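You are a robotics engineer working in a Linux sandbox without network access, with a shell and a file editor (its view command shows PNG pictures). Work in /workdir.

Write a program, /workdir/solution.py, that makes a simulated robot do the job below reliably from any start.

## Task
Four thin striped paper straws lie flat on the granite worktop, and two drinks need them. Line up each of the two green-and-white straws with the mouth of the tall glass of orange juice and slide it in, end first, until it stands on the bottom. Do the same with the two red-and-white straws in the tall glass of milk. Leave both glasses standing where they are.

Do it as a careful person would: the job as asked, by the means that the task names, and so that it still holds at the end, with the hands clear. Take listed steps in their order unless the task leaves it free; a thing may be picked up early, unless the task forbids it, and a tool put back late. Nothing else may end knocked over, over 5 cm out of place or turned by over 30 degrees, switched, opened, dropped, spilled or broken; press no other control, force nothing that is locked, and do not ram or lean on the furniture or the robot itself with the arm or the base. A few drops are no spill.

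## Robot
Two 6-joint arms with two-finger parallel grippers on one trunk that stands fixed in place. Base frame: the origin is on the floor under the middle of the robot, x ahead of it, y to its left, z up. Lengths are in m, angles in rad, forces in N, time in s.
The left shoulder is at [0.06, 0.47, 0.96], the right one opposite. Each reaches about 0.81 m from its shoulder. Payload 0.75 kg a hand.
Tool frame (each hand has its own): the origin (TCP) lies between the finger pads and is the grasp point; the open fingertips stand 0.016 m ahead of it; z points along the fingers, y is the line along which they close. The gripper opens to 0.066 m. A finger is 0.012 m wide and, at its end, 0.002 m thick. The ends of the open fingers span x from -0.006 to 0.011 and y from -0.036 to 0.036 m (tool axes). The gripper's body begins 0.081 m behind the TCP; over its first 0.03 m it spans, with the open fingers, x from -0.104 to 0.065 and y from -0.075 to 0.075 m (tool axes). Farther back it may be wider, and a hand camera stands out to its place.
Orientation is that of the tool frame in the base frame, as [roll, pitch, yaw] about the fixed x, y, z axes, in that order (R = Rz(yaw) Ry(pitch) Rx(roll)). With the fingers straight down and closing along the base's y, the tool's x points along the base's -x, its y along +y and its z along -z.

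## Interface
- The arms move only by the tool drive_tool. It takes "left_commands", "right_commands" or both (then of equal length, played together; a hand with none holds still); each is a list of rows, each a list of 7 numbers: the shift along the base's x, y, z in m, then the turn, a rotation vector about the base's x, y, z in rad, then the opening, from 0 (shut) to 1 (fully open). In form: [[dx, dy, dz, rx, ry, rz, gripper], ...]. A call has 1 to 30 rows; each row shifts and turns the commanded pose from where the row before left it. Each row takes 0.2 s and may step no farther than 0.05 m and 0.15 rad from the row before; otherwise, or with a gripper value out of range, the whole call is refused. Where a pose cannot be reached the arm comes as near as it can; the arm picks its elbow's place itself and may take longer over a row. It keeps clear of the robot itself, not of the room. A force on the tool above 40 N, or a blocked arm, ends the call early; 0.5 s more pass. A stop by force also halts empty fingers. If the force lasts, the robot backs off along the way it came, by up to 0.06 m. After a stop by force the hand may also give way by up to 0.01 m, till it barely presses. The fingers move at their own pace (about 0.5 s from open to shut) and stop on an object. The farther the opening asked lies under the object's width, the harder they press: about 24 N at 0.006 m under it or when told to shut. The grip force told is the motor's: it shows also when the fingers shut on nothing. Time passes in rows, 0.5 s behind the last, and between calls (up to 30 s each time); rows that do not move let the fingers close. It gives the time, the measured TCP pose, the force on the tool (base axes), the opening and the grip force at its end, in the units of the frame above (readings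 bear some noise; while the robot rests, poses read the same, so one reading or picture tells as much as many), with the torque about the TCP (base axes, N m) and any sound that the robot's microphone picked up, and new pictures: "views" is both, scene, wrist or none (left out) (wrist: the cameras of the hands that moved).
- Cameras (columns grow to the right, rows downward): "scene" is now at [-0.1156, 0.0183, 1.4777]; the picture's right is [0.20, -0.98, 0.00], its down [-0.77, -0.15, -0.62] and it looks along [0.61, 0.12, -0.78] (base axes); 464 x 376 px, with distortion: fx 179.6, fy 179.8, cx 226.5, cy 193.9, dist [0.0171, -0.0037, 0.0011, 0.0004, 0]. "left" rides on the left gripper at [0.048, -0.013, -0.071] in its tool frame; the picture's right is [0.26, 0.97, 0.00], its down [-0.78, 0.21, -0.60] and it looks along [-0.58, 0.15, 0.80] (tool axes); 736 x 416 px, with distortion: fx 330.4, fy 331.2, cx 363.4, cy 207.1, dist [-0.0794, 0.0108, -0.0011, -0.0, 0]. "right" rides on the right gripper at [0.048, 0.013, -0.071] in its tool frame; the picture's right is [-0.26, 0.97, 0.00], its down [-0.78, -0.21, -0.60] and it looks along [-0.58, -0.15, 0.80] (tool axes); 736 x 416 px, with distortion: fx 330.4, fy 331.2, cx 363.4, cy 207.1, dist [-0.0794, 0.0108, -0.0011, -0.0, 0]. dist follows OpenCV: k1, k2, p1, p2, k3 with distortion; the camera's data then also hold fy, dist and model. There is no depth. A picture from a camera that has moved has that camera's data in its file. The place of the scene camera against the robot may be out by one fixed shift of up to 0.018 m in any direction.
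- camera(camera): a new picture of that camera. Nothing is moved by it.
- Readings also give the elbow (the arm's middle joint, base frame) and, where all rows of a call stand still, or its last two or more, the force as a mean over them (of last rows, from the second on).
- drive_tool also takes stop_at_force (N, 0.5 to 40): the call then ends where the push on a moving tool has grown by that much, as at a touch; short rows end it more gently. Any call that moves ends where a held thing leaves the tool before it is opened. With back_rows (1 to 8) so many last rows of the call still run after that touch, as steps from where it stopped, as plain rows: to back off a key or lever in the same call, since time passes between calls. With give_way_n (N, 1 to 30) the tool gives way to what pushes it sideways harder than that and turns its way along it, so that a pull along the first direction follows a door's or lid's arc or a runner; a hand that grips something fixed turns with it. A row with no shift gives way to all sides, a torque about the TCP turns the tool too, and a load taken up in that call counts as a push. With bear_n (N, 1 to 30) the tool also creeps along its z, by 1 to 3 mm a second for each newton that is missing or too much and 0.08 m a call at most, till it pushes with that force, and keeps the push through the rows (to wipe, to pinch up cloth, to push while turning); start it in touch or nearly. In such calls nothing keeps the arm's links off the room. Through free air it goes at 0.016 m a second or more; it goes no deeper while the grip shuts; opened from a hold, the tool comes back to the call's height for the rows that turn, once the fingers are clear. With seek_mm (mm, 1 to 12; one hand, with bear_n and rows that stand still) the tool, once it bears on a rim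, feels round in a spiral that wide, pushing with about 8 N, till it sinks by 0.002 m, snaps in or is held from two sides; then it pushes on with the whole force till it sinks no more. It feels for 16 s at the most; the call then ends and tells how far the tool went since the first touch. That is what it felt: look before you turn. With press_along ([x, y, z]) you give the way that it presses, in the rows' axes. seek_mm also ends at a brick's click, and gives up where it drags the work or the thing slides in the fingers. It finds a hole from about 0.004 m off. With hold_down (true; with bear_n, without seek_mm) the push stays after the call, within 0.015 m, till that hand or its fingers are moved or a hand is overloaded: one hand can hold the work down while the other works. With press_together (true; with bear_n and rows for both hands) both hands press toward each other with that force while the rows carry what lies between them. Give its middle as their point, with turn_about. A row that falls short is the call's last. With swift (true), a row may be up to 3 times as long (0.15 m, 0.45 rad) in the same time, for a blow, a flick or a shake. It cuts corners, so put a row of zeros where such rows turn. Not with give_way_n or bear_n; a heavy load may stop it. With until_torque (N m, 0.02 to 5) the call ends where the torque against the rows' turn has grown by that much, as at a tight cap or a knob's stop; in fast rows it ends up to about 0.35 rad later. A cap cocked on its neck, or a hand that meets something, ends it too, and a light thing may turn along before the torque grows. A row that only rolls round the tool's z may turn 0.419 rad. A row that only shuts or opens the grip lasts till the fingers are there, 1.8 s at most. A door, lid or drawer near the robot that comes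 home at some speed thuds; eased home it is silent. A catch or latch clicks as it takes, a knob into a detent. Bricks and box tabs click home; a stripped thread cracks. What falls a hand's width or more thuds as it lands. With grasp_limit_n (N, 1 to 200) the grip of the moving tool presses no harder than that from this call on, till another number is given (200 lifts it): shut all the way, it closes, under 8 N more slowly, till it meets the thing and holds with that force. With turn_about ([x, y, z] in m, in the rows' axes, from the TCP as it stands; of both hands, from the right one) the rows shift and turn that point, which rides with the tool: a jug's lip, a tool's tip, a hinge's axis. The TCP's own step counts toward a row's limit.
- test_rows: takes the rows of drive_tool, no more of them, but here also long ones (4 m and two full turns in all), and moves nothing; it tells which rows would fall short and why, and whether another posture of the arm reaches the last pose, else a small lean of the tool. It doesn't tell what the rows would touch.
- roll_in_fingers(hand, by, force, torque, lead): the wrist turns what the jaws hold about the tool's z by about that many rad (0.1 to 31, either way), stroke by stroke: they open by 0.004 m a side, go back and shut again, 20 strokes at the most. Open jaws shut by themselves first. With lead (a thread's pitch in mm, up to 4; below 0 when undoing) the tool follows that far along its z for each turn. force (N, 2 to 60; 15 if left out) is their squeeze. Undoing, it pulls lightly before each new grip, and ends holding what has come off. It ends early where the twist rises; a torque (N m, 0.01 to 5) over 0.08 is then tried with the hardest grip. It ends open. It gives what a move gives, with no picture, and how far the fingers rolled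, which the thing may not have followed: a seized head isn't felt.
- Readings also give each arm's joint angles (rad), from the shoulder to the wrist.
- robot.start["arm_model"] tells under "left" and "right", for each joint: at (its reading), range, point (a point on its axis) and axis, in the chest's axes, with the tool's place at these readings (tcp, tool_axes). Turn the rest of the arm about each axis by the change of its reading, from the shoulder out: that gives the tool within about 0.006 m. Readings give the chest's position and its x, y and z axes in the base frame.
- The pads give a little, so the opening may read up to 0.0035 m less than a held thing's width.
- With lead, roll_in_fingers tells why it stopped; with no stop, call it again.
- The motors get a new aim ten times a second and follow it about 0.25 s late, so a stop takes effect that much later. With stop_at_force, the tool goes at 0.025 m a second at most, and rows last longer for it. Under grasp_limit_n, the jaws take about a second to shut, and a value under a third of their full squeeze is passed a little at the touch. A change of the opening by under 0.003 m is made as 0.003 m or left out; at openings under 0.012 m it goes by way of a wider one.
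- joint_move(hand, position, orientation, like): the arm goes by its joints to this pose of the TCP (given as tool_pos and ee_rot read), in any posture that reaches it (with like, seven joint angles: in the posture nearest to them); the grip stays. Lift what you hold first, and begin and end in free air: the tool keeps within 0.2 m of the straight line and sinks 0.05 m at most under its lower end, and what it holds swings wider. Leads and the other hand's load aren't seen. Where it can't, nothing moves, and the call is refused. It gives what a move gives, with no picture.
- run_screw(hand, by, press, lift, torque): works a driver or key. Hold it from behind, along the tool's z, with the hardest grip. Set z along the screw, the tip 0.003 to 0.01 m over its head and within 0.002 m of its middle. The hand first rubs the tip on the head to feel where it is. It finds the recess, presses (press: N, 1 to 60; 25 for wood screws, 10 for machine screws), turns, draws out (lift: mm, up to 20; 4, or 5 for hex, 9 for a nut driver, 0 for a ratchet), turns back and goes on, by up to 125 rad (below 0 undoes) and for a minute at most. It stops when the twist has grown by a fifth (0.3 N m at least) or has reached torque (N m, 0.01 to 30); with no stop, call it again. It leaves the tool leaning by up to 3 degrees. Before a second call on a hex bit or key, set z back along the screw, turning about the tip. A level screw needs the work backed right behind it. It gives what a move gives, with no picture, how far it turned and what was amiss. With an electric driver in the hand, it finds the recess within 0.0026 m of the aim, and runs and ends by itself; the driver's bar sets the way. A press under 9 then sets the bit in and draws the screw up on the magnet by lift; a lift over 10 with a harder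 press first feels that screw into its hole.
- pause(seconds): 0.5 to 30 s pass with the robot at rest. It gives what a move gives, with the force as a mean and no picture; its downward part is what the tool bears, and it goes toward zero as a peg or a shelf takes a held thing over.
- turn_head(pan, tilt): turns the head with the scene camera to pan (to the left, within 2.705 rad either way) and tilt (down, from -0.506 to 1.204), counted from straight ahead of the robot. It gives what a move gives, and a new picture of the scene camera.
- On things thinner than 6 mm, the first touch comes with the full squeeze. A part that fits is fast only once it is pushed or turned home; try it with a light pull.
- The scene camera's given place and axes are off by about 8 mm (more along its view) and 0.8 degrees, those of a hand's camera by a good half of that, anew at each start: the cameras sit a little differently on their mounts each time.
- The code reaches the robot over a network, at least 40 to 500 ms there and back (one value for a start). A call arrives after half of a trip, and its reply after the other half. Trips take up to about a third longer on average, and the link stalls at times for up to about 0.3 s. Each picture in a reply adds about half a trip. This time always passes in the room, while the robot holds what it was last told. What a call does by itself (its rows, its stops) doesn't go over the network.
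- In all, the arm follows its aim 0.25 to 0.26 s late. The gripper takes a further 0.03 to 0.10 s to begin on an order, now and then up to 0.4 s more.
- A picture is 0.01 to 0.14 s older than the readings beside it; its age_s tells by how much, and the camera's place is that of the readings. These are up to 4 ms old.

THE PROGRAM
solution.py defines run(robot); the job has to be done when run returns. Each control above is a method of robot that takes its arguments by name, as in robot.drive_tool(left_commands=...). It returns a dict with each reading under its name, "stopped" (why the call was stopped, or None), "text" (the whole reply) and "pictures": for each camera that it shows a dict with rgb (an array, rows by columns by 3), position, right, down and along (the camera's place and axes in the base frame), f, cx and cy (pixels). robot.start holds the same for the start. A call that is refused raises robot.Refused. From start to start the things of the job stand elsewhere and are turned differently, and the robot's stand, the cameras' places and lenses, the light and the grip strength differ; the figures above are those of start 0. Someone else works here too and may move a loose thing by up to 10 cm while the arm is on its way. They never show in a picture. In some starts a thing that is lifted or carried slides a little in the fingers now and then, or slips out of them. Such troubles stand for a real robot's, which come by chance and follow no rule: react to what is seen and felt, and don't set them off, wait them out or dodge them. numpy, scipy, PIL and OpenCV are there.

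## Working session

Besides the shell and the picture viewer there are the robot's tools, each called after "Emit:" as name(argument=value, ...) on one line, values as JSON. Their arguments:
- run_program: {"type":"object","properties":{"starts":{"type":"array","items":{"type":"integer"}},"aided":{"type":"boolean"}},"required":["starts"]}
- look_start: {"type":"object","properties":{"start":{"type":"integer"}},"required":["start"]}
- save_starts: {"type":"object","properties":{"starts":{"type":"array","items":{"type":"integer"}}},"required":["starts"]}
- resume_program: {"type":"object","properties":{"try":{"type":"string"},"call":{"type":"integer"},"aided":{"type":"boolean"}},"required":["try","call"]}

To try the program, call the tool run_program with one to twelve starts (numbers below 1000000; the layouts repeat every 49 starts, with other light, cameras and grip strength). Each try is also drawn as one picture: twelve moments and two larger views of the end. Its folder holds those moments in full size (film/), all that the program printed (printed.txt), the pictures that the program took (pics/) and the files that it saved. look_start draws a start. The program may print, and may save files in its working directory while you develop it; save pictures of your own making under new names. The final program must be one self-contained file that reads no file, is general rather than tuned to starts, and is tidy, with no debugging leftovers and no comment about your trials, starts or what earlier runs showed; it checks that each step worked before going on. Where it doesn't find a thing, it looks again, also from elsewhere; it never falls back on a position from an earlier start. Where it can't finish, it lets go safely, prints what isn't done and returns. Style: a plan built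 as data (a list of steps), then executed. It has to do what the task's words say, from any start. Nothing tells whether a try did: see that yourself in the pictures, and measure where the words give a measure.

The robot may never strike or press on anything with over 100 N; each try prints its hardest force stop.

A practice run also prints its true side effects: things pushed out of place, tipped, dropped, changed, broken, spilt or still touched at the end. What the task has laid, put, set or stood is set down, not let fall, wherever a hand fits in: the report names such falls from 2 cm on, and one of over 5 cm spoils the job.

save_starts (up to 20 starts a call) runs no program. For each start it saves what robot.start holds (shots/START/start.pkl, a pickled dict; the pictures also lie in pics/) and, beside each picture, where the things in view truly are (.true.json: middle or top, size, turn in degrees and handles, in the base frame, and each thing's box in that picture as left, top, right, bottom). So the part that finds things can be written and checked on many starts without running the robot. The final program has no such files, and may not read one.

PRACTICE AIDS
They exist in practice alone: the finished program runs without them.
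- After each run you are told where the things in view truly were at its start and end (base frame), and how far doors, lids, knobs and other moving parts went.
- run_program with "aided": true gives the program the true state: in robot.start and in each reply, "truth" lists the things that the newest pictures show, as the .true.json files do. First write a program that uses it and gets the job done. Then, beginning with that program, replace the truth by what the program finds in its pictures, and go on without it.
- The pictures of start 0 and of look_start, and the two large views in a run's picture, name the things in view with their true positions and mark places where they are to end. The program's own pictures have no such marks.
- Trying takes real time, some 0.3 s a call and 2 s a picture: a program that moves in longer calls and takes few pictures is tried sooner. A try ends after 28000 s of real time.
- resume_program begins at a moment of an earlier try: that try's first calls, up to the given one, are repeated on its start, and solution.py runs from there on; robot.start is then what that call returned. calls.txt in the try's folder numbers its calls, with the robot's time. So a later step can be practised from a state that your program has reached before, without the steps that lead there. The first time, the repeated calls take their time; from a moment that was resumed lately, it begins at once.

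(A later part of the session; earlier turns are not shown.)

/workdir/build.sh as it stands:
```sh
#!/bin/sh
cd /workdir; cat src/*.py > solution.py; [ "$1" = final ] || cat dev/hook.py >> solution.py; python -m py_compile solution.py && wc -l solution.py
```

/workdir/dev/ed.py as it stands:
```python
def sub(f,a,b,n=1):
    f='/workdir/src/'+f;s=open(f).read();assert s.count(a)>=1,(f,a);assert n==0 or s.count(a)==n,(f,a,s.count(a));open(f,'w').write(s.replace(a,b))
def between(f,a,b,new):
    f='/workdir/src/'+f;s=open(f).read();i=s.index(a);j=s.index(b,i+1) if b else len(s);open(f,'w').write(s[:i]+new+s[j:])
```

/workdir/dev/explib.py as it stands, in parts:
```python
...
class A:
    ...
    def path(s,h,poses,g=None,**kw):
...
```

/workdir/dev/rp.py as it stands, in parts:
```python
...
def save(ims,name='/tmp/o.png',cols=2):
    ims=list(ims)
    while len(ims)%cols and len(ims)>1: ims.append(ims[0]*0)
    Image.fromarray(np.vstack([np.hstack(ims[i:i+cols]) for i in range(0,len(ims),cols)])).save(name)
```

```bash
cd /workdir; cat src/a_geometry.py src/b_arm.py
```

```text
"""Stand the green straws in the orange juice and the red straws in the milk.

The hand cameras first map the worktop; the grain of the granite ties their
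pictures together and shows how far each joint reads off.  Each straw is then
pinched near one end, measured in the fingers, lined up with the mouth of its
glass, slid down until it meets the bottom, and let go.
"""
import contextlib
import copy
import functools
import itertools
from dataclasses import dataclass

import cv2
import numpy as np
from scipy.spatial.transform import Rotation

# Sizes of the things (m).  Heights are over the floor.
TOP = 0.900
STRAW_LENGTH, STRAW_RADIUS, STRIPE_PITCH = 0.197, 0.003, 0.00888
GLASS_RADIUS, RIM_RADIUS, BORE_RADIUS = 0.033, 0.031, 0.029
BOTTOM, LEVEL, OVER_DRINK, RIM = TOP + 0.014, TOP + 0.060, TOP + 0.070, TOP + 0.150
CLUTTER_HEIGHT = 0.07
DRINKS = {"green": "juice", "red": "milk"}

UP = np.array([0.0, 0.0, 1.0])


class Trouble(Exception):
    """A step did not work out; the text says how."""


# ---------------------------------------------------------------- geometry

def unit(v):
    return v / np.maximum(np.linalg.norm(v, axis=-1, keepdims=True), 1e-12)


def turn(vector):
    """Rotation matrices for rotation vectors."""
    vector = np.asarray(vector, float)
    return Rotation.from_rotvec(vector.reshape(-1, 3)).as_matrix().reshape(vector.shape + (3,))


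def turn_between(start, end):
    """Rotation vector that takes the axes `start` to the axes `end`."""
    return Rotation.from_matrix(end @ np.swapaxes(start, -1, -2)).as_rotvec()


def about(axis, angle):
    """Rotation matrices about the x (0), y (1) or z (2) axis."""
    angle = np.asarray(angle, float)
    i, j = (axis + 1) % 3, (axis + 2) % 3
    matrix = np.zeros(angle.shape + (3, 3))
    matrix[..., axis, axis] = 1
    matrix[..., i, i] = matrix[..., j, j] = np.cos(angle)
    matrix[..., j, i] = np.sin(angle)
    matrix[..., i, j] = -np.sin(angle)
    return matrix


def heading(angle):
    """Level unit vectors."""
    return np.stack([np.cos(angle), np.sin(angle), np.zeros_like(angle)], -1)


def along(ends, count):
    """Evenly spaced points from ends[0] to ends[1]."""
    return np.linspace(ends[0], ends[1], count)


def distance_to_segment(points, ends):
    span = ends[1] - ends[0]
    share = np.clip((points - ends[0]) @ span / (span @ span), 0, 1)
    return np.linalg.norm(points - ends[0] - share[..., None] * span, axis=-1)


# ---------------------------------------------------------------- the arms' build

SIDE = {"left": 1, "right": -1}
SHOULDER = {hand: np.array([0.06, 0.47 * side, 0.96]) for hand, side in SIDE.items()}
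UPPER_ARM, FOREARM, HAND_LENGTH = np.array([0.0595, 0.0, 0.3]), 0.3, 0.2
FULL_OPENING, FINGERTIP = 0.066, 0.016
GRIP = np.array([0.002, 0.0, FINGERTIP - STRAW_RADIUS])  # a pinched straw passes through here
# Joint ranges, kept off the stops, the stretched elbow and the straight wrist.
JOINT_LOW = np.array([-2.9, -1.7, 0.42, -2.9, 0.30, -2.9])
JOINT_HIGH = np.array([2.9, 1.17, 2.9, 2.9, 2.13, 2.9])


def forward(hand, joints):
    """TCP position, tool axes, elbow and wrist for joint angles (..., 6)."""
    q = np.moveaxis(np.asarray(joints, float), -1, 0)
    axes = about(2, q[0]) @ about(1, q[1])
    elbow = SHOULDER[hand] + axes @ UPPER_ARM
    axes = axes @ about(1, q[2])
    wrist = elbow + FOREARM * axes[..., 2]
    axes = axes @ about(2, q[3]) @ about(1, q[4]) @ about(2, q[5])
    return wrist + HAND_LENGTH * axes[..., 2], axes, elbow, wrist


def inverse(hand, position, axes, least_elbow=0.0):
    """Joint angles (elbow up, wrist bent forward) for tool poses, or as near as the elbow allows."""
    x, y, z = np.moveaxis(position - HAND_LENGTH * axes[..., 2] - SHOULDER[hand], -1, 0)
    upper, crank = np.linalg.norm(UPPER_ARM), np.arctan2(UPPER_ARM[0], UPPER_ARM[2])
    cosine = (x * x + y * y + z * z - upper ** 2 - FOREARM ** 2) / (2 * upper * FOREARM)
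    bend = np.maximum(np.arccos(np.clip(cosine, -1, 1)), least_elbow - crank)
    swing = np.arctan2(y, x)
    lift = np.arctan2(np.hypot(x, y), z) - crank - np.arctan2(
        FOREARM * np.sin(bend), upper + FOREARM * np.cos(bend))
    rest = np.swapaxes(about(2, swing) @ about(1, lift + bend + crank), -1, -2) @ axes
    return np.stack([swing, lift, bend + crank, np.arctan2(rest[..., 1, 2], rest[..., 0, 2]),
                     np.arccos(np.clip(rest[..., 2, 2], -1, 1)),
                     np.arctan2(rest[..., 2, 1], -rest[..., 2, 0])], -1)


def within_range(joints):
    return np.all((joints > JOINT_LOW) & (joints < JOINT_HIGH), axis=-1)


def hand_balls(opening):
    """Balls (x, y, z, radius in the tool frame) that enclose fingers, gripper and cameras."""
    balls = [(0.052, 0, -0.082, 0.026), (-0.085, 0, -0.11, 0.036), (-0.045, 0, -0.12, 0.03),
             (0, 0, -0.14, 0.04), (0, 0, -0.18, 0.04), (0, 0, -0.21, 0.04)]
    finger = [(0.002, 0.001, 0.009, 0.008), (0.002, 0.005, -0.008, 0.013), (0, 0.009, -0.028, 0.02),
              (-0.012, 0.013, -0.052, 0.02), (0.012, 0.013, -0.052, 0.02),
              (-0.015, 0.016, -0.072, 0.022), (0.015, 0.016, -0.072, 0.022)]
    for side in (-1, 1):
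        balls += [(x, side * (opening / 2 + y), z, radius) for x, y, z, radius in finger]
        balls += [(x, side * y, -0.098, 0.024) for x in (-0.015, 0.015) for y in (0.02, 0.055)]
    return np.array(balls)


def behind_finger(eye, rays, opening):
    """Which rays from the hand's camera (both in the tool frame) meet a finger."""
    hidden = np.zeros(rays.shape[:-1], bool)
    for depth in np.arange(0.01, 0.125, 0.003):
        x, y, z = np.moveaxis(eye + depth * rays, -1, 0)
        back, out = FINGERTIP + 0.002 - z, np.abs(y) - opening / 2
        hidden |= ((back > 0) & (np.abs(x - 0.002) < 0.009 + 0.27 * back)
                   & (out > 0.05 * back - 0.002) & (out < 0.006 + 0.4 * back))
    return hidden


class Arm:
    """One arm with its camera, and what is known of the errors of their readings."""

    # Spread of the errors: six joint zeros, camera shift and turn, shoulder shift.
    ERROR_SPREAD = np.array([0.02, 0.02, 0.02, 0.05, 0.05, 0.07] + [0.004] * 3 + [0.008] * 3
                            + [0.002] * 3)

    def __init__(self, hand, start):
        self.hand = hand
        self.errors = np.zeros(15)
        self.update(start)
        # The commanded joint angles; they are only roughly known till the arm is anchored.
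        self.sent, self.anchored = self.read_joints, False
        self.asked_opening = self.opening
        position, axes, _, _ = forward(hand, self.read_joints)
        eye, eye_axes = camera_pose(start["pictures"][hand])
        self.mount = (eye - position) @ axes, axes.T @ eye_axes
        self.lens = Lens(start["pictures"][hand])
        self.load = None

    def update(self, reply):
        self.read_joints = inverse(self.hand, np.array(reply[self.hand + "_tool_pos"], float),
                                   Rotation.from_euler("xyz", reply[self.hand + "_ee_rot"]).as_matrix())
        self.posture = list(reply[self.hand + "_joint angles"])
        self.opening, self.squeeze = reply[self.hand + "_opening"], reply[self.hand + "_grasp_force"]

    @property
    def joints(self):
        """True joint angles now."""
        return self.read_joints + self.errors[:6]

    def pose(self, joints=None):
        """True tool pose, now or at these true joint angles."""
        position, axes, _, _ = forward(self.hand, self.joints if joints is None else joints)
        return position + self.errors[12:], axes

    @property
    def fingertip_height(self):
        """Height of the lower fingertip."""
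        position, axes = self.pose()
        return position[2] + FINGERTIP * axes[2, 2] - self.opening / 2 * abs(axes[2, 1])

    def solve(self, position, axes):
        """True joint angles for true tool poses."""
        return inverse(self.hand, position - self.errors[12:], axes)

    def lack(self, position, axes):
        """How far the joints have to turn to come as near as they can to this true pose."""
        goal = inverse(self.hand, position - self.errors[12:], axes, JOINT_LOW[2] + self.errors[2])
        return (goal - self.joints + np.pi) % (2 * np.pi) - np.pi

    def reaches(self, joints):
        return within_range(joints - self.errors[:6])

    def true_mount(self, errors=None):
        errors = self.errors if errors is None else errors
        return self.mount[0] + errors[6:9], turn(errors[9:12]) @ self.mount[1]

    def camera(self, read_joints, errors=None):
        """True camera pose at these joint readings."""
        errors = self.errors if errors is None else errors
        position, axes, _, _ = forward(self.hand, read_joints + errors[:6])
        eye, eye_axes = self.true_mount(errors)
        return position + axes @ eye + errors[12:], axes @ eye_axes

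    def finger_mask(self, opening):
        """Which of the lens's coarse rays the fingers hide."""
        eye, eye_axes = self.true_mount()
        rays = self.lens.rays @ eye_axes.T
        hidden = behind_finger(eye, rays, opening)
        if self.load is not None:
            # A pinched straw shows between the fingertips, however narrow the gap.
            x, y, _ = np.moveaxis(eye + rays * (GRIP[2] - eye[2]) / rays[..., 2:], -1, 0)
            hidden &= ~((rays[..., 2] > 0) & (x > -0.02) & (np.abs(y) < 0.008))
        return hidden

    def balls(self, joints, opening):
        """Centres and radii of balls that enclose the hand and the arm."""
        position, axes, elbow, wrist = forward(self.hand, joints)
        hand = hand_balls(opening)
        centres = position[..., None, :] + hand[:, :3] @ np.swapaxes(axes, -1, -2)
        links = [elbow + share * (wrist - elbow) for share in np.arange(0, 1, 0.15)]
        links += [elbow + share * (SHOULDER[self.hand] - elbow) for share in (0.2, 0.4)]
        return (np.concatenate([centres, np.stack(links, -2)], -2) + self.errors[12:],
                np.r_[hand[:, 3], [0.045] * len(links)])
```

```bash
cd /workdir; cat > /tmp/e4.py <<'EOF'
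import sys; sys.path.insert(0,'dev')
from ed import *
sub('a_geometry.py','''pictures together and shows how far each joint reads off.  Each straw is then
pinched near one end, measured in the fingers, lined up with the mouth of its
glass, slid down until it meets the bottom, and let go.
''','''pictures together and shows how far each joint reads off.  Each straw is then
drawn into better reach if need be, pinched near one end, measured in the
fingers, lined up with the mouth of its glass, slid down until it meets the
bottom, and let go.
''')
EOF
python /tmp/e4.py; ./build.sh final; cp solution.py dev/final_v2.py; rm -rf dev/src_v2; cp -r src dev/src_v2; md5sum solution.py; tail -5 solution.py
```

```text
1631 solution.py
d50bc9da256460d3b0da5acde0b4f7b0  solution.py
def run(robot):
    job = Job(robot)
    for stage in build_plan():
        if (stage.count and not job.scene.glasses) or not job.carry_out(stage):
            print("not done:", stage.name)
```

Emit:
run_program(starts=[400,401,402,403,404,405,406,407,408,409,410,411], aided=false)

```text
start 400: the program ran to its end; ended at 430 s after 304 calls; force stops 0; side effects: none; picture: runs/047_start400/film.png
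truly, at the start (base frame, m): paper straw middle [0.508, 0.178, 0.903], turned -98.0 degrees; glass top [0.619, 0.117, 0.914], turned -104.0 degrees; paper straw middle [0.402, 0.104, 0.903], turned -122.0 degrees; paper straw middle [0.537, -0.185, 0.903], turned 67.0 degrees; glass top [0.513, -0.029, 0.914], turned 175.0 degrees; paper straw middle [0.633, -0.127, 0.903], turned -76.0 degrees; tall glass middle [0.513, -0.029, 0.975], turned 175.0 degrees; top island storage unit drawer middle [0.502, -0.12, 0.78], slid to 0.0 (shut 0.0, open 0.475); dial middle [0.61, -0.33, 0.948], turned to 0.0 degrees (shut 0.0, open 355.0); top island utensil unit drawer middle [0.502, 0.98, 0.78], slid to 0.0 (shut 0.0, open 0.475); kitchen timer middle [0.61, -0.33, 0.917], turned -80.0 degrees
truly, at the end (base frame, m): paper straw middle [0.609, 0.106, 1.01], turned 69.0 degrees; glass top [0.619, 0.117, 0.914], turned -103.0 degrees; paper straw middle [0.635, 0.112, 1.011], turned -2.0 degrees; paper straw middle [0.525, -0.018, 1.01], turned -153.0 degrees; glass top [0.513, -0.029, 0.914], turned 176.0 degrees; paper straw middle [0.497, -0.027, 1.01], turned 144.0 degrees
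truly, parts that move: top island storage unit drawer slides from 0 (shut) to 475 (open) mm: 0 at the start, 0 to 0 on the way, 0 at the end; dial turns from 0 (shut) to 355 (open) degrees: 0 at the start, 0 to 0 on the way, 0 at the end; top island utensil unit drawer slides from 0 (shut) to 475 (open) mm: 0 at the start, 0 to 0 on the way, 0 at the end; kitchen scale tare button slides from 0 (shut) to 2 (open) mm: -0 at the start, -0 to -0 on the way, -0 at the end; second island storage unit drawer slides from 0 (shut) to 475 (open) mm: 0 at the start, 0 to 0 on the way, 0 at the end; peeler swivel turns from -30 (shut) to 30 (open) degrees: 18.7 at the start, 18.7 to 18.7 on the way, 18.7 at the end; third island storage unit drawer slides from 0 (shut) to 475 (open) mm: 0 at the start, 0 to 0 on the way, 0 at the end

start 401: the program ran to its end; ended at 444 s after 330 calls; force stops 0; side effects: none; picture: runs/047_start401/film.png
truly, at the start (base frame, m): paper straw middle [0.378, 0.261, 0.903], turned 109.0 degrees; glass top [0.483, 0.075, 0.914], turned -151.0 degrees; paper straw middle [0.534, 0.209, 0.903], turned -130.0 degrees; paper straw middle [0.379, -0.032, 0.903], turned -162.0 degrees; glass top [0.591, 0.013, 0.914], turned 97.0 degrees; paper straw middle [0.529, -0.193, 0.903], turned -89.0 degrees; tall glass middle [0.483, 0.075, 0.975], turned -151.0 degrees; tall glass middle [0.591, 0.013, 0.975], turned 97.0 degrees; top island storage unit drawer middle [0.502, -0.07, 0.78], slid to 0.0 (shut 0.0, open 0.475); dial middle [0.61, -0.28, 0.948], turned to 0.0 degrees (shut 0.0, open 355.0); kitchen timer middle [0.61, -0.28, 0.917], turned -80.0 degrees
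truly, at the end (base frame, m): paper straw middle [0.5, 0.074, 1.011], turned -10.0 degrees; glass top [0.483, 0.075, 0.914], turned -151.0 degrees; paper straw middle [0.469, 0.084, 1.01], turned -72.0 degrees; paper straw middle [0.603, 0.025, 1.011], turned 47.0 degrees; glass top [0.591, 0.013, 0.914], turned 97.0 degrees; paper straw middle [0.582, -0.001, 1.01], turned -90.0 degrees
truly, parts that move: top island storage unit drawer slides from 0 (shut) to 475 (open) mm: 0 at the start, 0 to 0 on the way, 0 at the end; dial turns from 0 (shut) to 355 (open) degrees: 0 at the start, 0 to 0 on the way, 0 at the end; kitchen scale tare button slides from 0 (shut) to 2 (open) mm: -0 at the start, -0 to -0 on the way, -0 at the end; right island crockery cupboard door turns from 0 (shut) to 108 (open) degrees: 0 at the start, 0 to 0 on the way, 0 at the end; peeler swivel turns from -30 (shut) to 30 (open) degrees: 18.7 at the start, 18.7 to 18.7 on the way, 18.7 at the end; second island storage unit drawer slides from 0 (shut) to 475 (open) mm: 0 at the start, 0 to 0 on the way, 0 at the end

start 402: the program ran to its end; ended at 415 s after 273 calls; force stops 0; side effects: none; picture: runs/047_start402/film.png
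truly, at the start (base frame, m): paper straw middle [0.535, 0.266, 0.903], turned 1.0 degrees; paper straw middle [0.378, 0.126, 0.903], turned -140.0 degrees; paper straw middle [0.33, -0.077, 0.903], turned -155.0 degrees; glass top [0.54, 0.016, 0.914], turned 39.0 degrees; paper straw middle [0.534, -0.247, 0.903], turned -93.0 degrees; tall glass middle [0.54, 0.016, 0.975], turned 39.0 degrees; top island storage unit drawer middle [0.502, -0.12, 0.78], slid to 0.0 (shut 0.0, open 0.475); tall glass middle [0.651, 0.038, 0.975], turned -95.0 degrees; dial middle [0.61, -0.33, 0.948], turned to 0.0 degrees (shut 0.0, open 355.0); top island utensil unit drawer middle [0.503, 0.98, 0.78], slid to 0.0 (shut 0.0, open 0.475); kitchen timer middle [0.61, -0.33, 0.917], turned -80.0 degrees
truly, at the end (base frame, m): paper straw middle [0.649, 0.055, 1.011], turned 63.0 degrees; glass top [0.651, 0.038, 0.914], turned -95.0 degrees; paper straw middle [0.664, 0.026, 1.011], turned -50.0 degrees; paper straw middle [0.531, 0.004, 1.01], turned -100.0 degrees; glass top [0.54, 0.016, 0.914], turned 39.0 degrees; paper straw middle [0.554, 0.024, 1.01], turned -137.0 degrees
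truly, parts that move: top island storage unit drawer slides from 0 (shut) to 475 (open) mm: 0 at the start, 0 to 0 on the way, 0 at the end; dial turns from 0 (shut) to 355 (open) degrees: 0 at the start, 0 to 0 on the way, 0 at the end; top island utensil unit drawer slides from 0 (shut) to 475 (open) mm: 0 at the start, 0 to 0 on the way, 0 at the end; kitchen scale tare button slides from 0 (shut) to 2 (open) mm: -0 at the start, -0 to -0 on the way, -0 at the end; second island storage unit drawer slides from 0 (shut) to 475 (open) mm: 0 at the start, 0 to 0 on the way, 0 at the end; peeler swivel turns from -30 (shut) to 30 (open) degrees: 18.7 at the start, 18.7 to 18.7 on the way, 18.7 at the end

start 403: the program ran to its end; ended at 428 s after 281 calls; force stops 0; side effects: none; picture: runs/047_start403/film.png
truly, at the start (base frame, m): paper straw middle [0.471, 0.262, 0.903], turned -89.0 degrees; glass top [0.577, 0.122, 0.914], turned -121.0 degrees; paper straw middle [0.415, 0.145, 0.903], turned -76.0 degrees; paper straw middle [0.417, -0.062, 0.903], turned 109.0 degrees; glass top [0.627, -0.125, 0.914], turned 179.0 degrees; paper straw middle [0.585, -0.227, 0.903], turned -22.0 degrees; tall glass middle [0.627, -0.125, 0.975], turned 179.0 degrees; top island storage unit drawer middle [0.502, -0.17, 0.78], slid to 0.0 (shut 0.0, open 0.475); tall glass middle [0.577, 0.122, 0.975], turned -121.0 degrees; top island utensil unit drawer middle [0.503, 0.93, 0.78], slid to 0.0 (shut 0.0, open 0.475)
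truly, at the end (base frame, m): paper straw middle [0.56, 0.131, 1.011], turned 12.0 degrees; glass top [0.577, 0.122, 0.914], turned -121.0 degrees; paper straw middle [0.593, 0.117, 1.011], turned 173.0 degrees; paper straw middle [0.635, -0.111, 1.011], turned -130.0 degrees; glass top [0.627, -0.125, 0.914], turned 179.0 degrees; paper straw middle [0.617, -0.141, 1.011], turned 21.0 degrees
truly, parts that move: top island storage unit drawer slides from 0 (shut) to 475 (open) mm: 0 at the start, 0 to 0 on the way, 0 at the end; top island utensil unit drawer slides from 0 (shut) to 475 (open) mm: 0 at the start, 0 to 0 on the way, 0 at the end; dial turns from 0 (shut) to 355 (open) degrees: 0 at the start, 0 to 0 on the way, 0 at the end; kitchen scale tare button slides from 0 (shut) to 2 (open) mm: -0 at the start, -0 to -0 on the way, -0 at the end; peeler swivel turns from -30 (shut) to 30 (open) degrees: 18.7 at the start, 18.7 to 18.7 on the way, 18.7 at the end; second island storage unit drawer slides from 0 (shut) to 475 (open) mm: 0 at the start, 0 to 0 on the way, 0 at the end; third island storage unit drawer slides from 0 (shut) to 475 (open) mm: 0 at the start, 0 to 0 on the way, 0 at the end
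stand green straw 1 in the juice: the glass of juice is not where it was
stand green straw 1 in the juice: the glass of juice is not where it was

start 404: the program ran to its end; ended at 462 s after 306 calls; force stops 0; side effects: none; picture: runs/047_start404/film.png
truly, at the start (base frame, m): paper straw middle [0.619, 0.166, 0.903], turned -162.0 degrees; glass top [0.666, 0.078, 0.914], turned 156.0 degrees; paper straw middle [0.386, 0.122, 0.903], turned 110.0 degrees; paper straw middle [0.42, -0.05, 0.903], turned -174.0 degrees; glass top [0.495, 0.029, 0.914], turned 176.0 degrees; paper straw middle [0.45, -0.181, 0.903], turned 24.0 degrees; tall glass middle [0.495, 0.029, 0.975], turned 176.0 degrees; top island storage unit drawer middle [0.552, -0.12, 0.78], slid to 0.0 (shut 0.0, open 0.475); tall glass middle [0.666, 0.078, 0.975], turned 156.0 degrees
truly, at the end (base frame, m): paper straw middle [0.657, 0.093, 1.011], turned 156.0 degrees; glass top [0.666, 0.078, 0.914], turned 156.0 degrees; paper straw middle [0.674, 0.063, 1.011], turned -50.0 degrees; paper straw middle [0.478, 0.027, 1.01], turned 152.0 degrees; glass top [0.495, 0.029, 0.914], turned 176.0 degrees; paper straw middle [0.507, 0.039, 1.011], turned -150.0 degrees
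truly, parts that move: top island storage unit drawer slides from 0 (shut) to 475 (open) mm: 0 at the start, 0 to 0 on the way, 0 at the end; dial turns from 0 (shut) to 355 (open) degrees: 0 at the start, 0 to 0 on the way, 0 at the end; kitchen scale tare button slides from 0 (shut) to 2 (open) mm: -0 at the start, -0 to -0 on the way, -0 at the end; right island crockery cupboard door turns from 0 (shut) to 108 (open) degrees: 0 at the start, 0 to 0 on the way, 0 at the end; peeler swivel turns from -30 (shut) to 30 (open) degrees: 18.7 at the start, 18.7 to 18.7 on the way, 18.7 at the end; second island storage unit drawer slides from 0 (shut) to 475 (open) mm: 0 at the start, 0 to 0 on the way, 0 at the end

start 405: the program ran to its end; ended at 557 s after 339 calls; force stops 0; side effects: none; picture: runs/047_start405/film.png
truly, at the start (base frame, m): paper straw middle [0.5, 0.25, 0.903], turned -90.0 degrees; glass top [0.556, 0.076, 0.914], turned -18.0 degrees; paper straw middle [0.383, 0.287, 0.903], turned -130.0 degrees; paper straw middle [0.373, -0.053, 0.903], turned -73.0 degrees; glass top [0.598, -0.079, 0.914], turned 0.0 degrees; paper straw middle [0.57, -0.183, 0.903], turned 17.0 degrees; tall glass middle [0.556, 0.076, 0.975], turned -18.0 degrees; tall glass middle [0.598, -0.079, 0.975], turned 0.0 degrees; top island storage unit drawer middle [0.502, -0.12, 0.78], slid to 0.0 (shut 0.0, open 0.475); dial middle [0.61, -0.33, 0.948], turned to 0.0 degrees (shut 0.0, open 355.0)
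truly, at the end (base frame, m): paper straw middle [0.549, 0.088, 1.009], turned 84.0 degrees; glass top [0.556, 0.076, 0.914], turned -18.0 degrees; paper straw middle [0.571, 0.069, 1.011], turned -23.0 degrees; paper straw middle [0.609, -0.091, 1.01], turned 146.0 degrees; glass top [0.598, -0.079, 0.914], turned 0.0 degrees; paper straw middle [0.584, -0.078, 1.009], turned 30.0 degrees
truly, parts that move: top island storage unit drawer slides from 0 (shut) to 475 (open) mm: 0 at the start, 0 to 0 on the way, 0 at the end; dial turns from 0 (shut) to 355 (open) degrees: 0 at the start, 0 to 0 on the way, 0 at the end; kitchen scale tare button slides from 0 (shut) to 2 (open) mm: -0 at the start, -0 to -0 on the way, -0 at the end; right island crockery cupboard door turns from 0 (shut) to 108 (open) degrees: 0 at the start, 0 to 0 on the way, 0 at the end; peeler swivel turns from -30 (shut) to 30 (open) degrees: 18.7 at the start, 18.7 to 18.7 on the way, 18.7 at the end; second island storage unit drawer slides from 0 (shut) to 475 (open) mm: 0 at the start, 0 to 0 on the way, 0 at the end; third island storage unit drawer slides from 0 (shut) to 475 (open) mm: 0 at the start, 0 to 0 on the way, 0 at the end

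start 406: the program ran to its end; ended at 422 s after 278 calls; force stops 0; side effects: none; picture: runs/047_start406/film.png
truly, at the start (base frame, m): paper straw middle [0.369, 0.269, 0.903], turned 81.0 degrees; glass top [0.514, 0.152, 0.914], turned -109.0 degrees; paper straw middle [0.343, 0.105, 0.903], turned -9.0 degrees; paper straw middle [0.363, -0.033, 0.903], turned -26.0 degrees; glass top [0.571, -0.007, 0.914], turned 76.0 degrees; paper straw middle [0.463, -0.251, 0.903], turned -85.0 degrees; tall glass middle [0.514, 0.152, 0.975], turned -109.0 degrees; tall glass middle [0.571, -0.007, 0.975], turned 76.0 degrees; top island storage unit drawer middle [0.502, -0.12, 0.78], slid to 0.0 (shut 0.0, open 0.475); dial middle [0.61, -0.33, 0.948], turned to 0.0 degrees (shut 0.0, open 355.0); kitchen timer middle [0.61, -0.33, 0.917], turned -80.0 degrees
truly, at the end (base frame, m): paper straw middle [0.498, 0.148, 1.01], turned 37.0 degrees; glass top [0.514, 0.152, 0.914], turned -109.0 degrees; paper straw middle [0.527, 0.142, 1.01], turned 161.0 degrees; paper straw middle [0.586, -0.014, 1.011], turned 162.0 degrees; glass top [0.571, -0.007, 0.914], turned 76.0 degrees; paper straw middle [0.555, -0.01, 1.01], turned 46.0 degrees
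truly, parts that move: top island storage unit drawer slides from 0 (shut) to 475 (open) mm: 0 at the start, 0 to 0 on the way, 0 at the end; dial turns from 0 (shut) to 355 (open) degrees: 0 at the start, 0 to 0 on the way, 0 at the end; kitchen scale tare button slides from 0 (shut) to 2 (open) mm: -0 at the start, -0 to -0 on the way, -0 at the end; second island storage unit drawer slides from 0 (shut) to 475 (open) mm: 0 at the start, 0 to 0 on the way, 0 at the end; right island crockery cupboard door turns from 0 (shut) to 108 (open) degrees: 0 at the start, 0 to 0 on the way, 0 at the end; peeler swivel turns from -30 (shut) to 30 (open) degrees: 18.7 at the start, 18.7 to 18.7 on the way, 18.7 at the end; third island storage unit drawer slides from 0 (shut) to 475 (open) mm: 0 at the start, 0 to 0 on the way, 0 at the end

start 407: the program ran to its end; ended at 396 s after 301 calls; force stops 0; side effects: none; picture: runs/047_start407/film.png
truly, at the start (base frame, m): paper straw middle [0.566, 0.113, 0.903], turned -8.0 degrees; glass top [0.485, -0.009, 0.914], turned 16.0 degrees; paper straw middle [0.347, 0.211, 0.903], turned -88.0 degrees; paper straw middle [0.344, -0.083, 0.903], turned 152.0 degrees; glass top [0.664, -0.133, 0.914], turned 168.0 degrees; paper straw middle [0.556, -0.251, 0.903], turned 7.0 degrees; tall glass middle [0.485, -0.009, 0.975], turned 16.0 degrees; top island storage unit drawer middle [0.502, -0.17, 0.78], slid to 0.0 (shut 0.0, open 0.475); top island utensil unit drawer middle [0.503, 0.93, 0.78], slid to 0.0 (shut 0.0, open 0.475); tall glass middle [0.664, -0.133, 0.975], turned 168.0 degrees; mango middle [0.679, 0.952, 0.926], turned -21.0 degrees; carrot middle [0.769, 0.666, 0.914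], turned 164.0 degrees
truly, at the end (base frame, m): paper straw middle [0.474, 0.003, 1.01], turned -90.0 degrees; glass top [0.485, -0.009, 0.914], turned 16.0 degrees; paper straw middle [0.499, -0.018, 1.011], turned -30.0 degrees; paper straw middle [0.671, -0.116, 1.011], turned 48.0 degrees; glass top [0.664, -0.133, 0.914], turned 168.0 degrees; paper straw middle [0.656, -0.149, 1.011], turned 32.0 degrees
truly, parts that move: top island storage unit drawer slides from 0 (shut) to 475 (open) mm: 0 at the start, 0 to 0 on the way, 0 at the end; top island utensil unit drawer slides from 0 (shut) to 475 (open) mm: 0 at the start, 0 to 0 on the way, 0 at the end; dial turns from 0 (shut) to 355 (open) degrees: 0 at the start, 0 to 0 on the way, 0 at the end; kitchen scale tare button slides from 0 (shut) to 2 (open) mm: -0 at the start, -0 to -0 on the way, -0 at the end; right island crockery cupboard door turns from 0 (shut) to 108 (open) degrees: 0 at the start, 0 to 0 on the way, 0 at the end; peeler swivel turns from -30 (shut) to 30 (open) degrees: 18.7 at the start, 18.7 to 18.7 on the way, 18.7 at the end; second island storage unit drawer slides from 0 (shut) to 475 (open) mm: 0 at the start, 0 to 0 on the way, 0 at the end; third island storage unit drawer slides from 0 (shut) to 475 (open) mm: 0 at the start, 0 to 0 on the way, 0 at the end

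start 408: the program ran to its end; ended at 494 s after 279 calls; force stops 0; side effects: none; picture: runs/047_start408/film.png
truly, at the start (base frame, m): paper straw middle [0.431, 0.321, 0.903], turned -70.0 degrees; glass top [0.574, 0.208, 0.914], turned 53.0 degrees; paper straw middle [0.328, 0.253, 0.903], turned -90.0 degrees; paper straw middle [0.348, -0.186, 0.903], turned 175.0 degrees; glass top [0.625, -0.025, 0.914], turned -139.0 degrees; paper straw middle [0.429, -0.263, 0.903], turned -3.0 degrees; tall glass middle [0.574, 0.208, 0.975], turned 53.0 degrees; tall glass middle [0.625, -0.025, 0.975], turned -139.0 degrees; top island storage unit drawer middle [0.502, -0.12, 0.78], slid to 0.0 (shut 0.0, open 0.475); dial middle [0.61, -0.33, 0.948], turned to 0.0 degrees (shut 0.0, open 355.0)
truly, at the end (base frame, m): glass top [0.574, 0.208, 0.914], turned 53.0 degrees; paper straw middle [0.59, 0.205, 1.011], turned -2.0 degrees; paper straw middle [0.632, -0.009, 1.011], turned 59.0 degrees; glass top [0.625, -0.025, 0.914], turned -139.0 degrees; paper straw middle [0.617, -0.037, 1.009], turned -155.0 degrees
truly, parts that move: top island storage unit drawer slides from 0 (shut) to 475 (open) mm: 0 at the start, 0 to 0 on the way, 0 at the end; dial turns from 0 (shut) to 355 (open) degrees: 0 at the start, 0 to 0 on the way, 0 at the end; kitchen scale tare button slides from 0 (shut) to 2 (open) mm: -0 at the start, -0 to -0 on the way, -0 at the end; right island crockery cupboard door turns from 0 (shut) to 108 (open) degrees: 0 at the start, 0 to 0 on the way, 0 at the end; peeler swivel turns from -30 (shut) to 30 (open) degrees: 18.7 at the start, 18.7 to 18.7 on the way, 18.7 at the end; second island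 storage unit drawer slides from 0 (shut) to 475 (open) mm: 0 at the start, 0 to 0 on the way, 0 at the end; third island storage unit drawer slides from 0 (shut) to 475 (open) mm: 0 at the start, 0 to 0 on the way, 0 at the end

start 409: the program ran to its end; ended at 446 s after 343 calls; force stops 0; side effects: none; picture: runs/047_start409/film.png
truly, at the start (base frame, m): paper straw middle [0.469, 0.192, 0.903], turned -92.0 degrees; glass top [0.562, 0.135, 0.914], turned 65.0 degrees; paper straw middle [0.417, 0.289, 0.903], turned -103.0 degrees; paper straw middle [0.381, 0.001, 0.903], turned 100.0 degrees; glass top [0.474, -0.077, 0.914], turned 43.0 degrees; paper straw middle [0.51, -0.307, 0.903], turned -82.0 degrees; tall glass middle [0.474, -0.077, 0.975], turned 43.0 degrees; tall glass middle [0.562, 0.135, 0.975], turned 65.0 degrees; top island storage unit drawer middle [0.502, -0.12, 0.78], slid to 0.0 (shut 0.0, open 0.475); dial middle [0.61, -0.33, 0.948], turned to 0.0 degrees (shut 0.0, open 355.0)
truly, at the end (base frame, m): paper straw middle [0.546, 0.142, 1.01], turned -63.0 degrees; glass top [0.562, 0.135, 0.914], turned 66.0 degrees; paper straw middle [0.579, 0.131, 1.011], turned -16.0 degrees; paper straw middle [0.487, -0.087, 1.01], turned -33.0 degrees; glass top [0.474, -0.077, 0.914], turned 43.0 degrees; paper straw middle [0.463, -0.085, 1.009], turned 54.0 degrees
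truly, parts that move: top island storage unit drawer slides from 0 (shut) to 475 (open) mm: 0 at the start, 0 to 0 on the way, 0 at the end; dial turns from 0 (shut) to 355 (open) degrees: 0 at the start, 0 to 0 on the way, 0 at the end; kitchen scale tare button slides from 0 (shut) to 2 (open) mm: -0 at the start, -0 to -0 on the way, -0 at the end; peeler swivel turns from -30 (shut) to 30 (open) degrees: 18.7 at the start, 18.7 to 18.7 on the way, 18.7 at the end; second island storage unit drawer slides from 0 (shut) to 475 (open) mm: 0 at the start, 0 to 0 on the way, 0 at the end
stand red straw 2 in the milk: the straw is not seen in the fingers

start 410: the program ran to its end; ended at 392 s after 316 calls; force stops 0; side effects: none; picture: runs/047_start410/film.png
truly, at the start (base frame, m): paper straw middle [0.524, 0.205, 0.903], turned -61.0 degrees; glass top [0.421, 0.019, 0.914], turned -91.0 degrees; paper straw middle [0.396, 0.308, 0.903], turned -107.0 degrees; paper straw middle [0.339, -0.129, 0.903], turned -96.0 degrees; glass top [0.524, -0.025, 0.914], turned 115.0 degrees; paper straw middle [0.385, -0.142, 0.903], turned -86.0 degrees; tall glass middle [0.421, 0.019, 0.975], turned -91.0 degrees; tall glass middle [0.524, -0.025, 0.975], turned 115.0 degrees; top island storage unit drawer middle [0.502, -0.12, 0.78], slid to 0.0 (shut 0.0, open 0.475); dial middle [0.61, -0.33, 0.948], turned to 0.0 degrees (shut 0.0, open 355.0); kitchen timer middle [0.61, -0.33, 0.917], turned -80.0 degrees
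truly, at the end (base frame, m): paper straw middle [0.435, 0.01, 1.011], turned 145.0 degrees; glass top [0.421, 0.019, 0.914], turned -91.0 degrees; paper straw middle [0.418, 0.034, 1.009], turned 72.0 degrees; paper straw middle [0.529, -0.009, 1.011], turned 72.0 degrees; glass top [0.524, -0.025, 0.914], turned 115.0 degrees; paper straw middle [0.513, -0.038, 1.01], turned -168.0 degrees
truly, parts that move: top island storage unit drawer slides from 0 (shut) to 475 (open) mm: 0 at the start, 0 to 0 on the way, 0 at the end; dial turns from 0 (shut) to 355 (open) degrees: 0 at the start, 0 to 0 on the way, 0 at the end; kitchen scale tare button slides from 0 (shut) to 2 (open) mm: -0 at the start, -0 to -0 on the way, -0 at the end; right island crockery cupboard door turns from 0 (shut) to 108 (open) degrees: 0 at the start, 0 to 0 on the way, 0 at the end; second island storage unit drawer slides from 0 (shut) to 475 (open) mm: 0 at the start, 0 to 0 on the way, 0 at the end; peeler swivel turns from -30 (shut) to 30 (open) degrees: 18.7 at the start, 18.7 to 18.7 on the way, 18.7 at the end

start 411: the program ran to its end; ended at 387 s after 269 calls; force stops 0; side effects: none; picture: runs/047_start411/film.png
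truly, at the start (base frame, m): paper straw middle [0.486, 0.193, 0.903], turned -125.0 degrees; glass top [0.61, 0.153, 0.914], turned 42.0 degrees; paper straw middle [0.319, 0.178, 0.903], turned -114.0 degrees; paper straw middle [0.337, -0.109, 0.903], turned 165.0 degrees; glass top [0.585, -0.08, 0.914], turned -155.0 degrees; paper straw middle [0.449, -0.23, 0.903], turned -9.0 degrees; tall glass middle [0.585, -0.08, 0.975], turned -155.0 degrees; tall glass middle [0.61, 0.153, 0.975], turned 42.0 degrees; top island storage unit drawer middle [0.502, -0.12, 0.78], slid to 0.0 (shut 0.0, open 0.475); dial middle [0.61, -0.33, 0.948], turned to 0.0 degrees (shut 0.0, open 355.0)
truly, at the end (base frame, m): paper straw middle [0.603, 0.14, 1.009], turned -100.0 degrees; glass top [0.61, 0.153, 0.914], turned 42.0 degrees; paper straw middle [0.627, 0.15, 1.011], turned -4.0 degrees; paper straw middle [0.6, -0.075, 1.011], turned -174.0 degrees; glass top [0.585, -0.08, 0.914], turned -155.0 degrees; paper straw middle [0.568, -0.075, 1.011], turned 134.0 degrees
truly, parts that move: top island storage unit drawer slides from 0 (shut) to 475 (open) mm: 0 at the start, 0 to 0 on the way, 0 at the end; dial turns from 0 (shut) to 355 (open) degrees: 0 at the start, 0 to 0 on the way, 0 at the end; kitchen scale tare button slides from 0 (shut) to 2 (open) mm: -0 at the start, -0 to -0 on the way, -0 at the end; second island storage unit drawer slides from 0 (shut) to 475 (open) mm: 0 at the start, 0 to 0 on the way, 0 at the end; right island crockery cupboard door turns from 0 (shut) to 108 (open) degrees: 0 at the start, 0 to 0 on the way, 0 at the end; peeler swivel turns from -30 (shut) to 30 (open) degrees: 18.7 at the start, 18.7 to 18.7 on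 the way, 18.7 at the end; third island storage unit drawer slides from 0 (shut) to 475 (open) mm: 0 at the start, 0 to 0 on the way, 0 at the end
```

View /workdir/runs/047_start408/film.png

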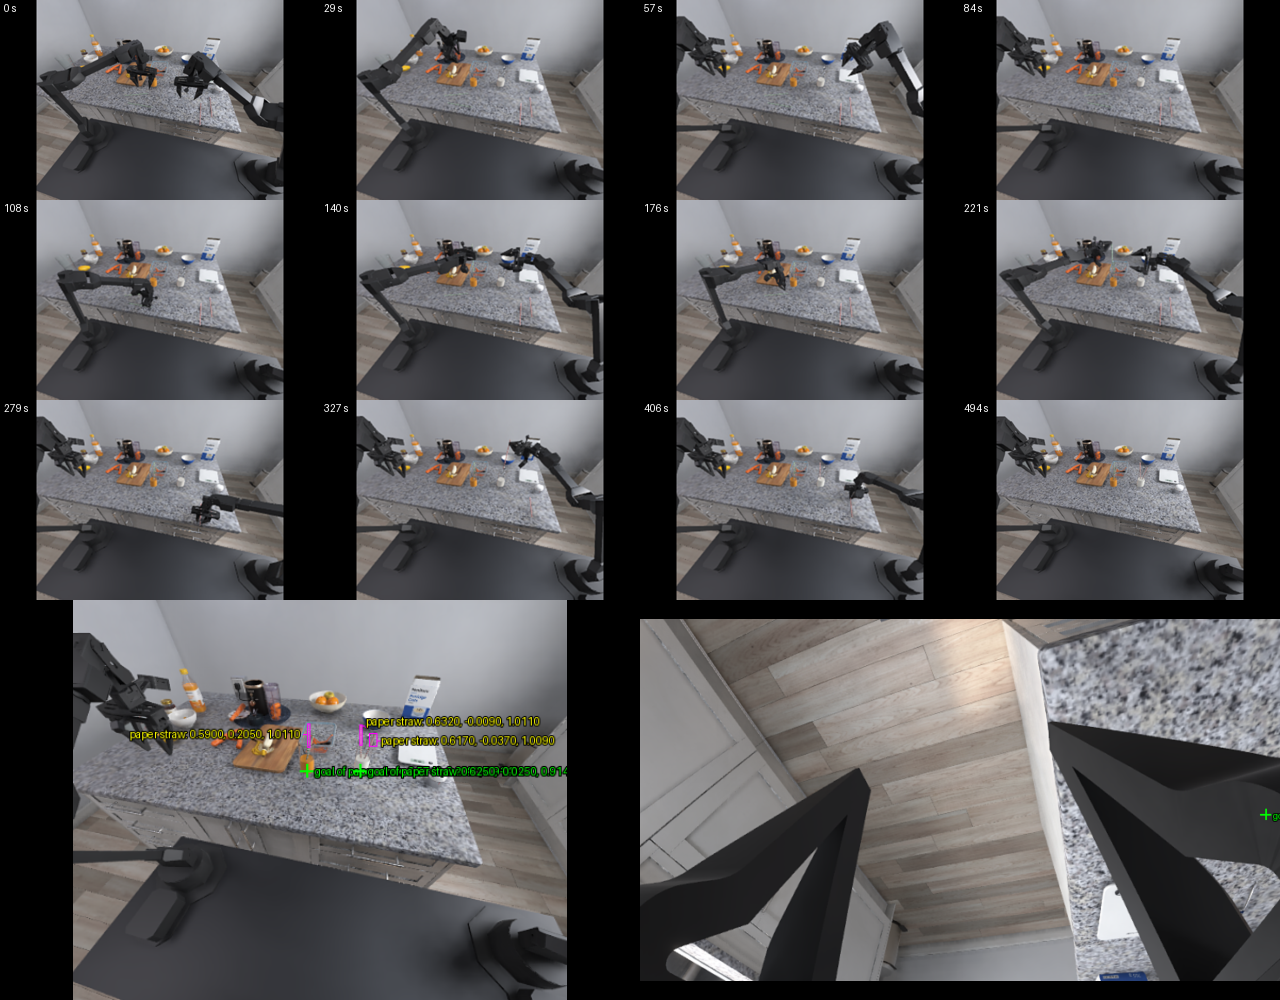

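```bash
cd /workdir; ls runs/047_start408 runs/047_start408/film; ls runs/047_start408/pics | tail -12; ls runs/047_start403/pics | grep png | head -40; grep -n camera runs/047_start403/calls.txt | head -30 | cut -c1-100; cat dev/replay.py
```

```text
runs/047_start408:
calls.txt
film
film.png
pics
printed.txt
solution.py

runs/047_start408/film:
00_0s.png
01_29s.png
02_57s.png
03_84s.png
04_108s.png
05_140s.png
06_176s.png
07_221s.png
08_279s.png
09_327s.png
10_406s.png
11_494s.png
308_left.json
308_left.png
309_right.json
309_right.png
311_left.json
311_left.png
313_right.json
313_right.png
316_left.json
316_left.png
318_right.json
318_right.png
000_left.png
000_right.png
000_scene.png
007_left.png
009_left.png
012_left.png
016_left.png
019_left.png
024_right.png
027_right.png
030_right.png
034_right.png
037_right.png
045_left.png
047_left.png
078_right.png
079_left.png
085_right.png
086_left.png
095_right.png
096_left.png
100_right.png
101_left.png
112_right.png
113_left.png
118_left.png
119_right.png
125_left.png
128_left.png
156_right.png
157_left.png
162_right.png
163_left.png
177_right.png
178_left.png
183_left.png
184_right.png
191_right.png
194_right.png
216_left.png
6:6 9.9 s camera
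8:8 12.6 s camera
10:10 17.5 s camera
13:13 27.6 s camera
15:15 30.8 s camera
19:19 41.2 s camera
21:21 44.1 s camera
23:23 49.2 s camera
26:26 59.3 s camera
28:28 62.4 s camera
34:34 80.2 s camera
36:36 81.6 s camera
61:61 116.5 s camera
62:62 116.9 s camera
67:67 129.4 s camera
68:68 129.8 s camera
74:74 154.8 s camera
75:75 155.3 s camera
79:79 158.6 s camera
80:80 159.1 s camera
90:90 168.4 s camera
91:91 168.8 s camera
95:95 173.9 s camera
96:96 174.3 s camera
101:101 192.8 s camera
104:104 194.9 s camera
129:129 226.6 s camera
130:130 227.1 s camera
135:135 231.2 s camera
136:136 231.8 s camera
"""replay a logged run against the current source (only valid while the code asks for the same calls)"""
from rp import *
import resource,cProfile,pstats
class Fake:
    class Refused(Exception): pass
    def __init__(s,R): s.R=R;s.start=R.start;s.i=0
    def __getattr__(s,name):
        def g(**kw):
            s.i+=1
            if s.i>=len(s.R.EV): raise SystemExit
            n,k,d=s.R.EV[s.i]
            if n!=name: print('diverged at',s.i,n,name);raise SystemExit
            d=dict(d);d['pictures']={c:dict(p,rgb=s.R.rgb(s.i)) for c,p in d['pictures'].items()}
            return d
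        return g
if __name__=='__main__':
    R=Run(sys.argv[1]);pr=cProfile.Profile();pr.enable()
    try: run(Fake(R))
    except SystemExit: pass
    pr.disable();print('rss MB',resource.getrusage(0).ru_maxrss/1e3,'cpu',time.process_time())
    pstats.Stats(pr).sort_stats('cumtime').print_stats(45)
```

```bash
cd /workdir; python -c "
from PIL import Image
import numpy as np
d='runs/047_start408/pics/'
im=[np.array(Image.open(d+n+'.png').convert('RGB')) for n in ('311_left','313_right','316_left','318_right')]
Image.fromarray(np.vstack([np.hstack(im[:2]),np.hstack(im[2:])])).save('/tmp/a.png')
d='runs/047_start403/pics/'
im=[np.array(Image.open(d+n+'.png').convert('RGB')) for n in ('078_right','085_right','095_right','100_right')]
Image.fromarray(np.vstack([np.hstack(im[:2]),np.hstack(im[2:])])).save('/tmp/b.png')
"; sed -n '/^def find_glass/,/^def [a-z_]*(/p' src/d_find.py | head -80
```

```text
def find_glass(views, drink, near=None):
    """Middle of the mouth of the glass with this drink, or None.  The rim shows as a dark ring."""
    off_rim = np.hypot(*(np.indices((57, 57)) - 28)) * CELL - RIM_RADIUS
    ring, flanks = np.exp(-(off_rim / 0.0015) ** 2), np.exp(-((abs(off_rim) - 0.005) / 0.002) ** 2)
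    ring, flanks = ring / ring.sum(), flanks / flanks.sum()
    dark, seen = 0, 0
    for view in views:
        pixels = view.pixels(map_layer(RIM))
        clear = sample(view.clear, pixels)
        dark, seen = dark + sample(view.looks["rim"], pixels) * clear, seen + clear
    score = cv2.filter2D(dark, -1, ring - flanks) / np.sqrt(cv2.filter2D(seen, -1, ring) + 0.5)
    if near is not None:
        score[np.linalg.norm(map_layer(RIM) - near, axis=-1) > 0.13] = 0
    peaks = np.argwhere((score == cv2.dilate(score, disc(8))) & (score > 0.05))
    body = np.concatenate([0.017 * heading(np.arange(8) * np.pi / 4) + UP * height
                           for height in np.linspace(BOTTOM + 0.01, LEVEL - 0.005, 3)])
    for i, j in sorted(peaks, key=lambda cell: -score[tuple(cell)])[:12]:
        mouth = map_points(np.array([i, j]) + peak_offset(score, i, j), RIM)
        # Less evidence is asked for where the glass is known to have stood.
        known = near is not None and np.linalg.norm(mouth - near) < 0.006
        least_score, least_fill = (0.05, 0.15) if known else (0.11, 0.35)
        points = mouth - RIM * UP + body
        clear = np.array([view.sees(points) for view in views])
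        filled = np.array([sample(view.looks[drink], view.pixels(points)) for view in views])
        if score[i, j] > least_score and clear.sum() > 8 and np.average(filled, None, clear) > least_fill:
            return mouth
    return None


def straw_evidence(view, colour, ends, above=0.0):
```

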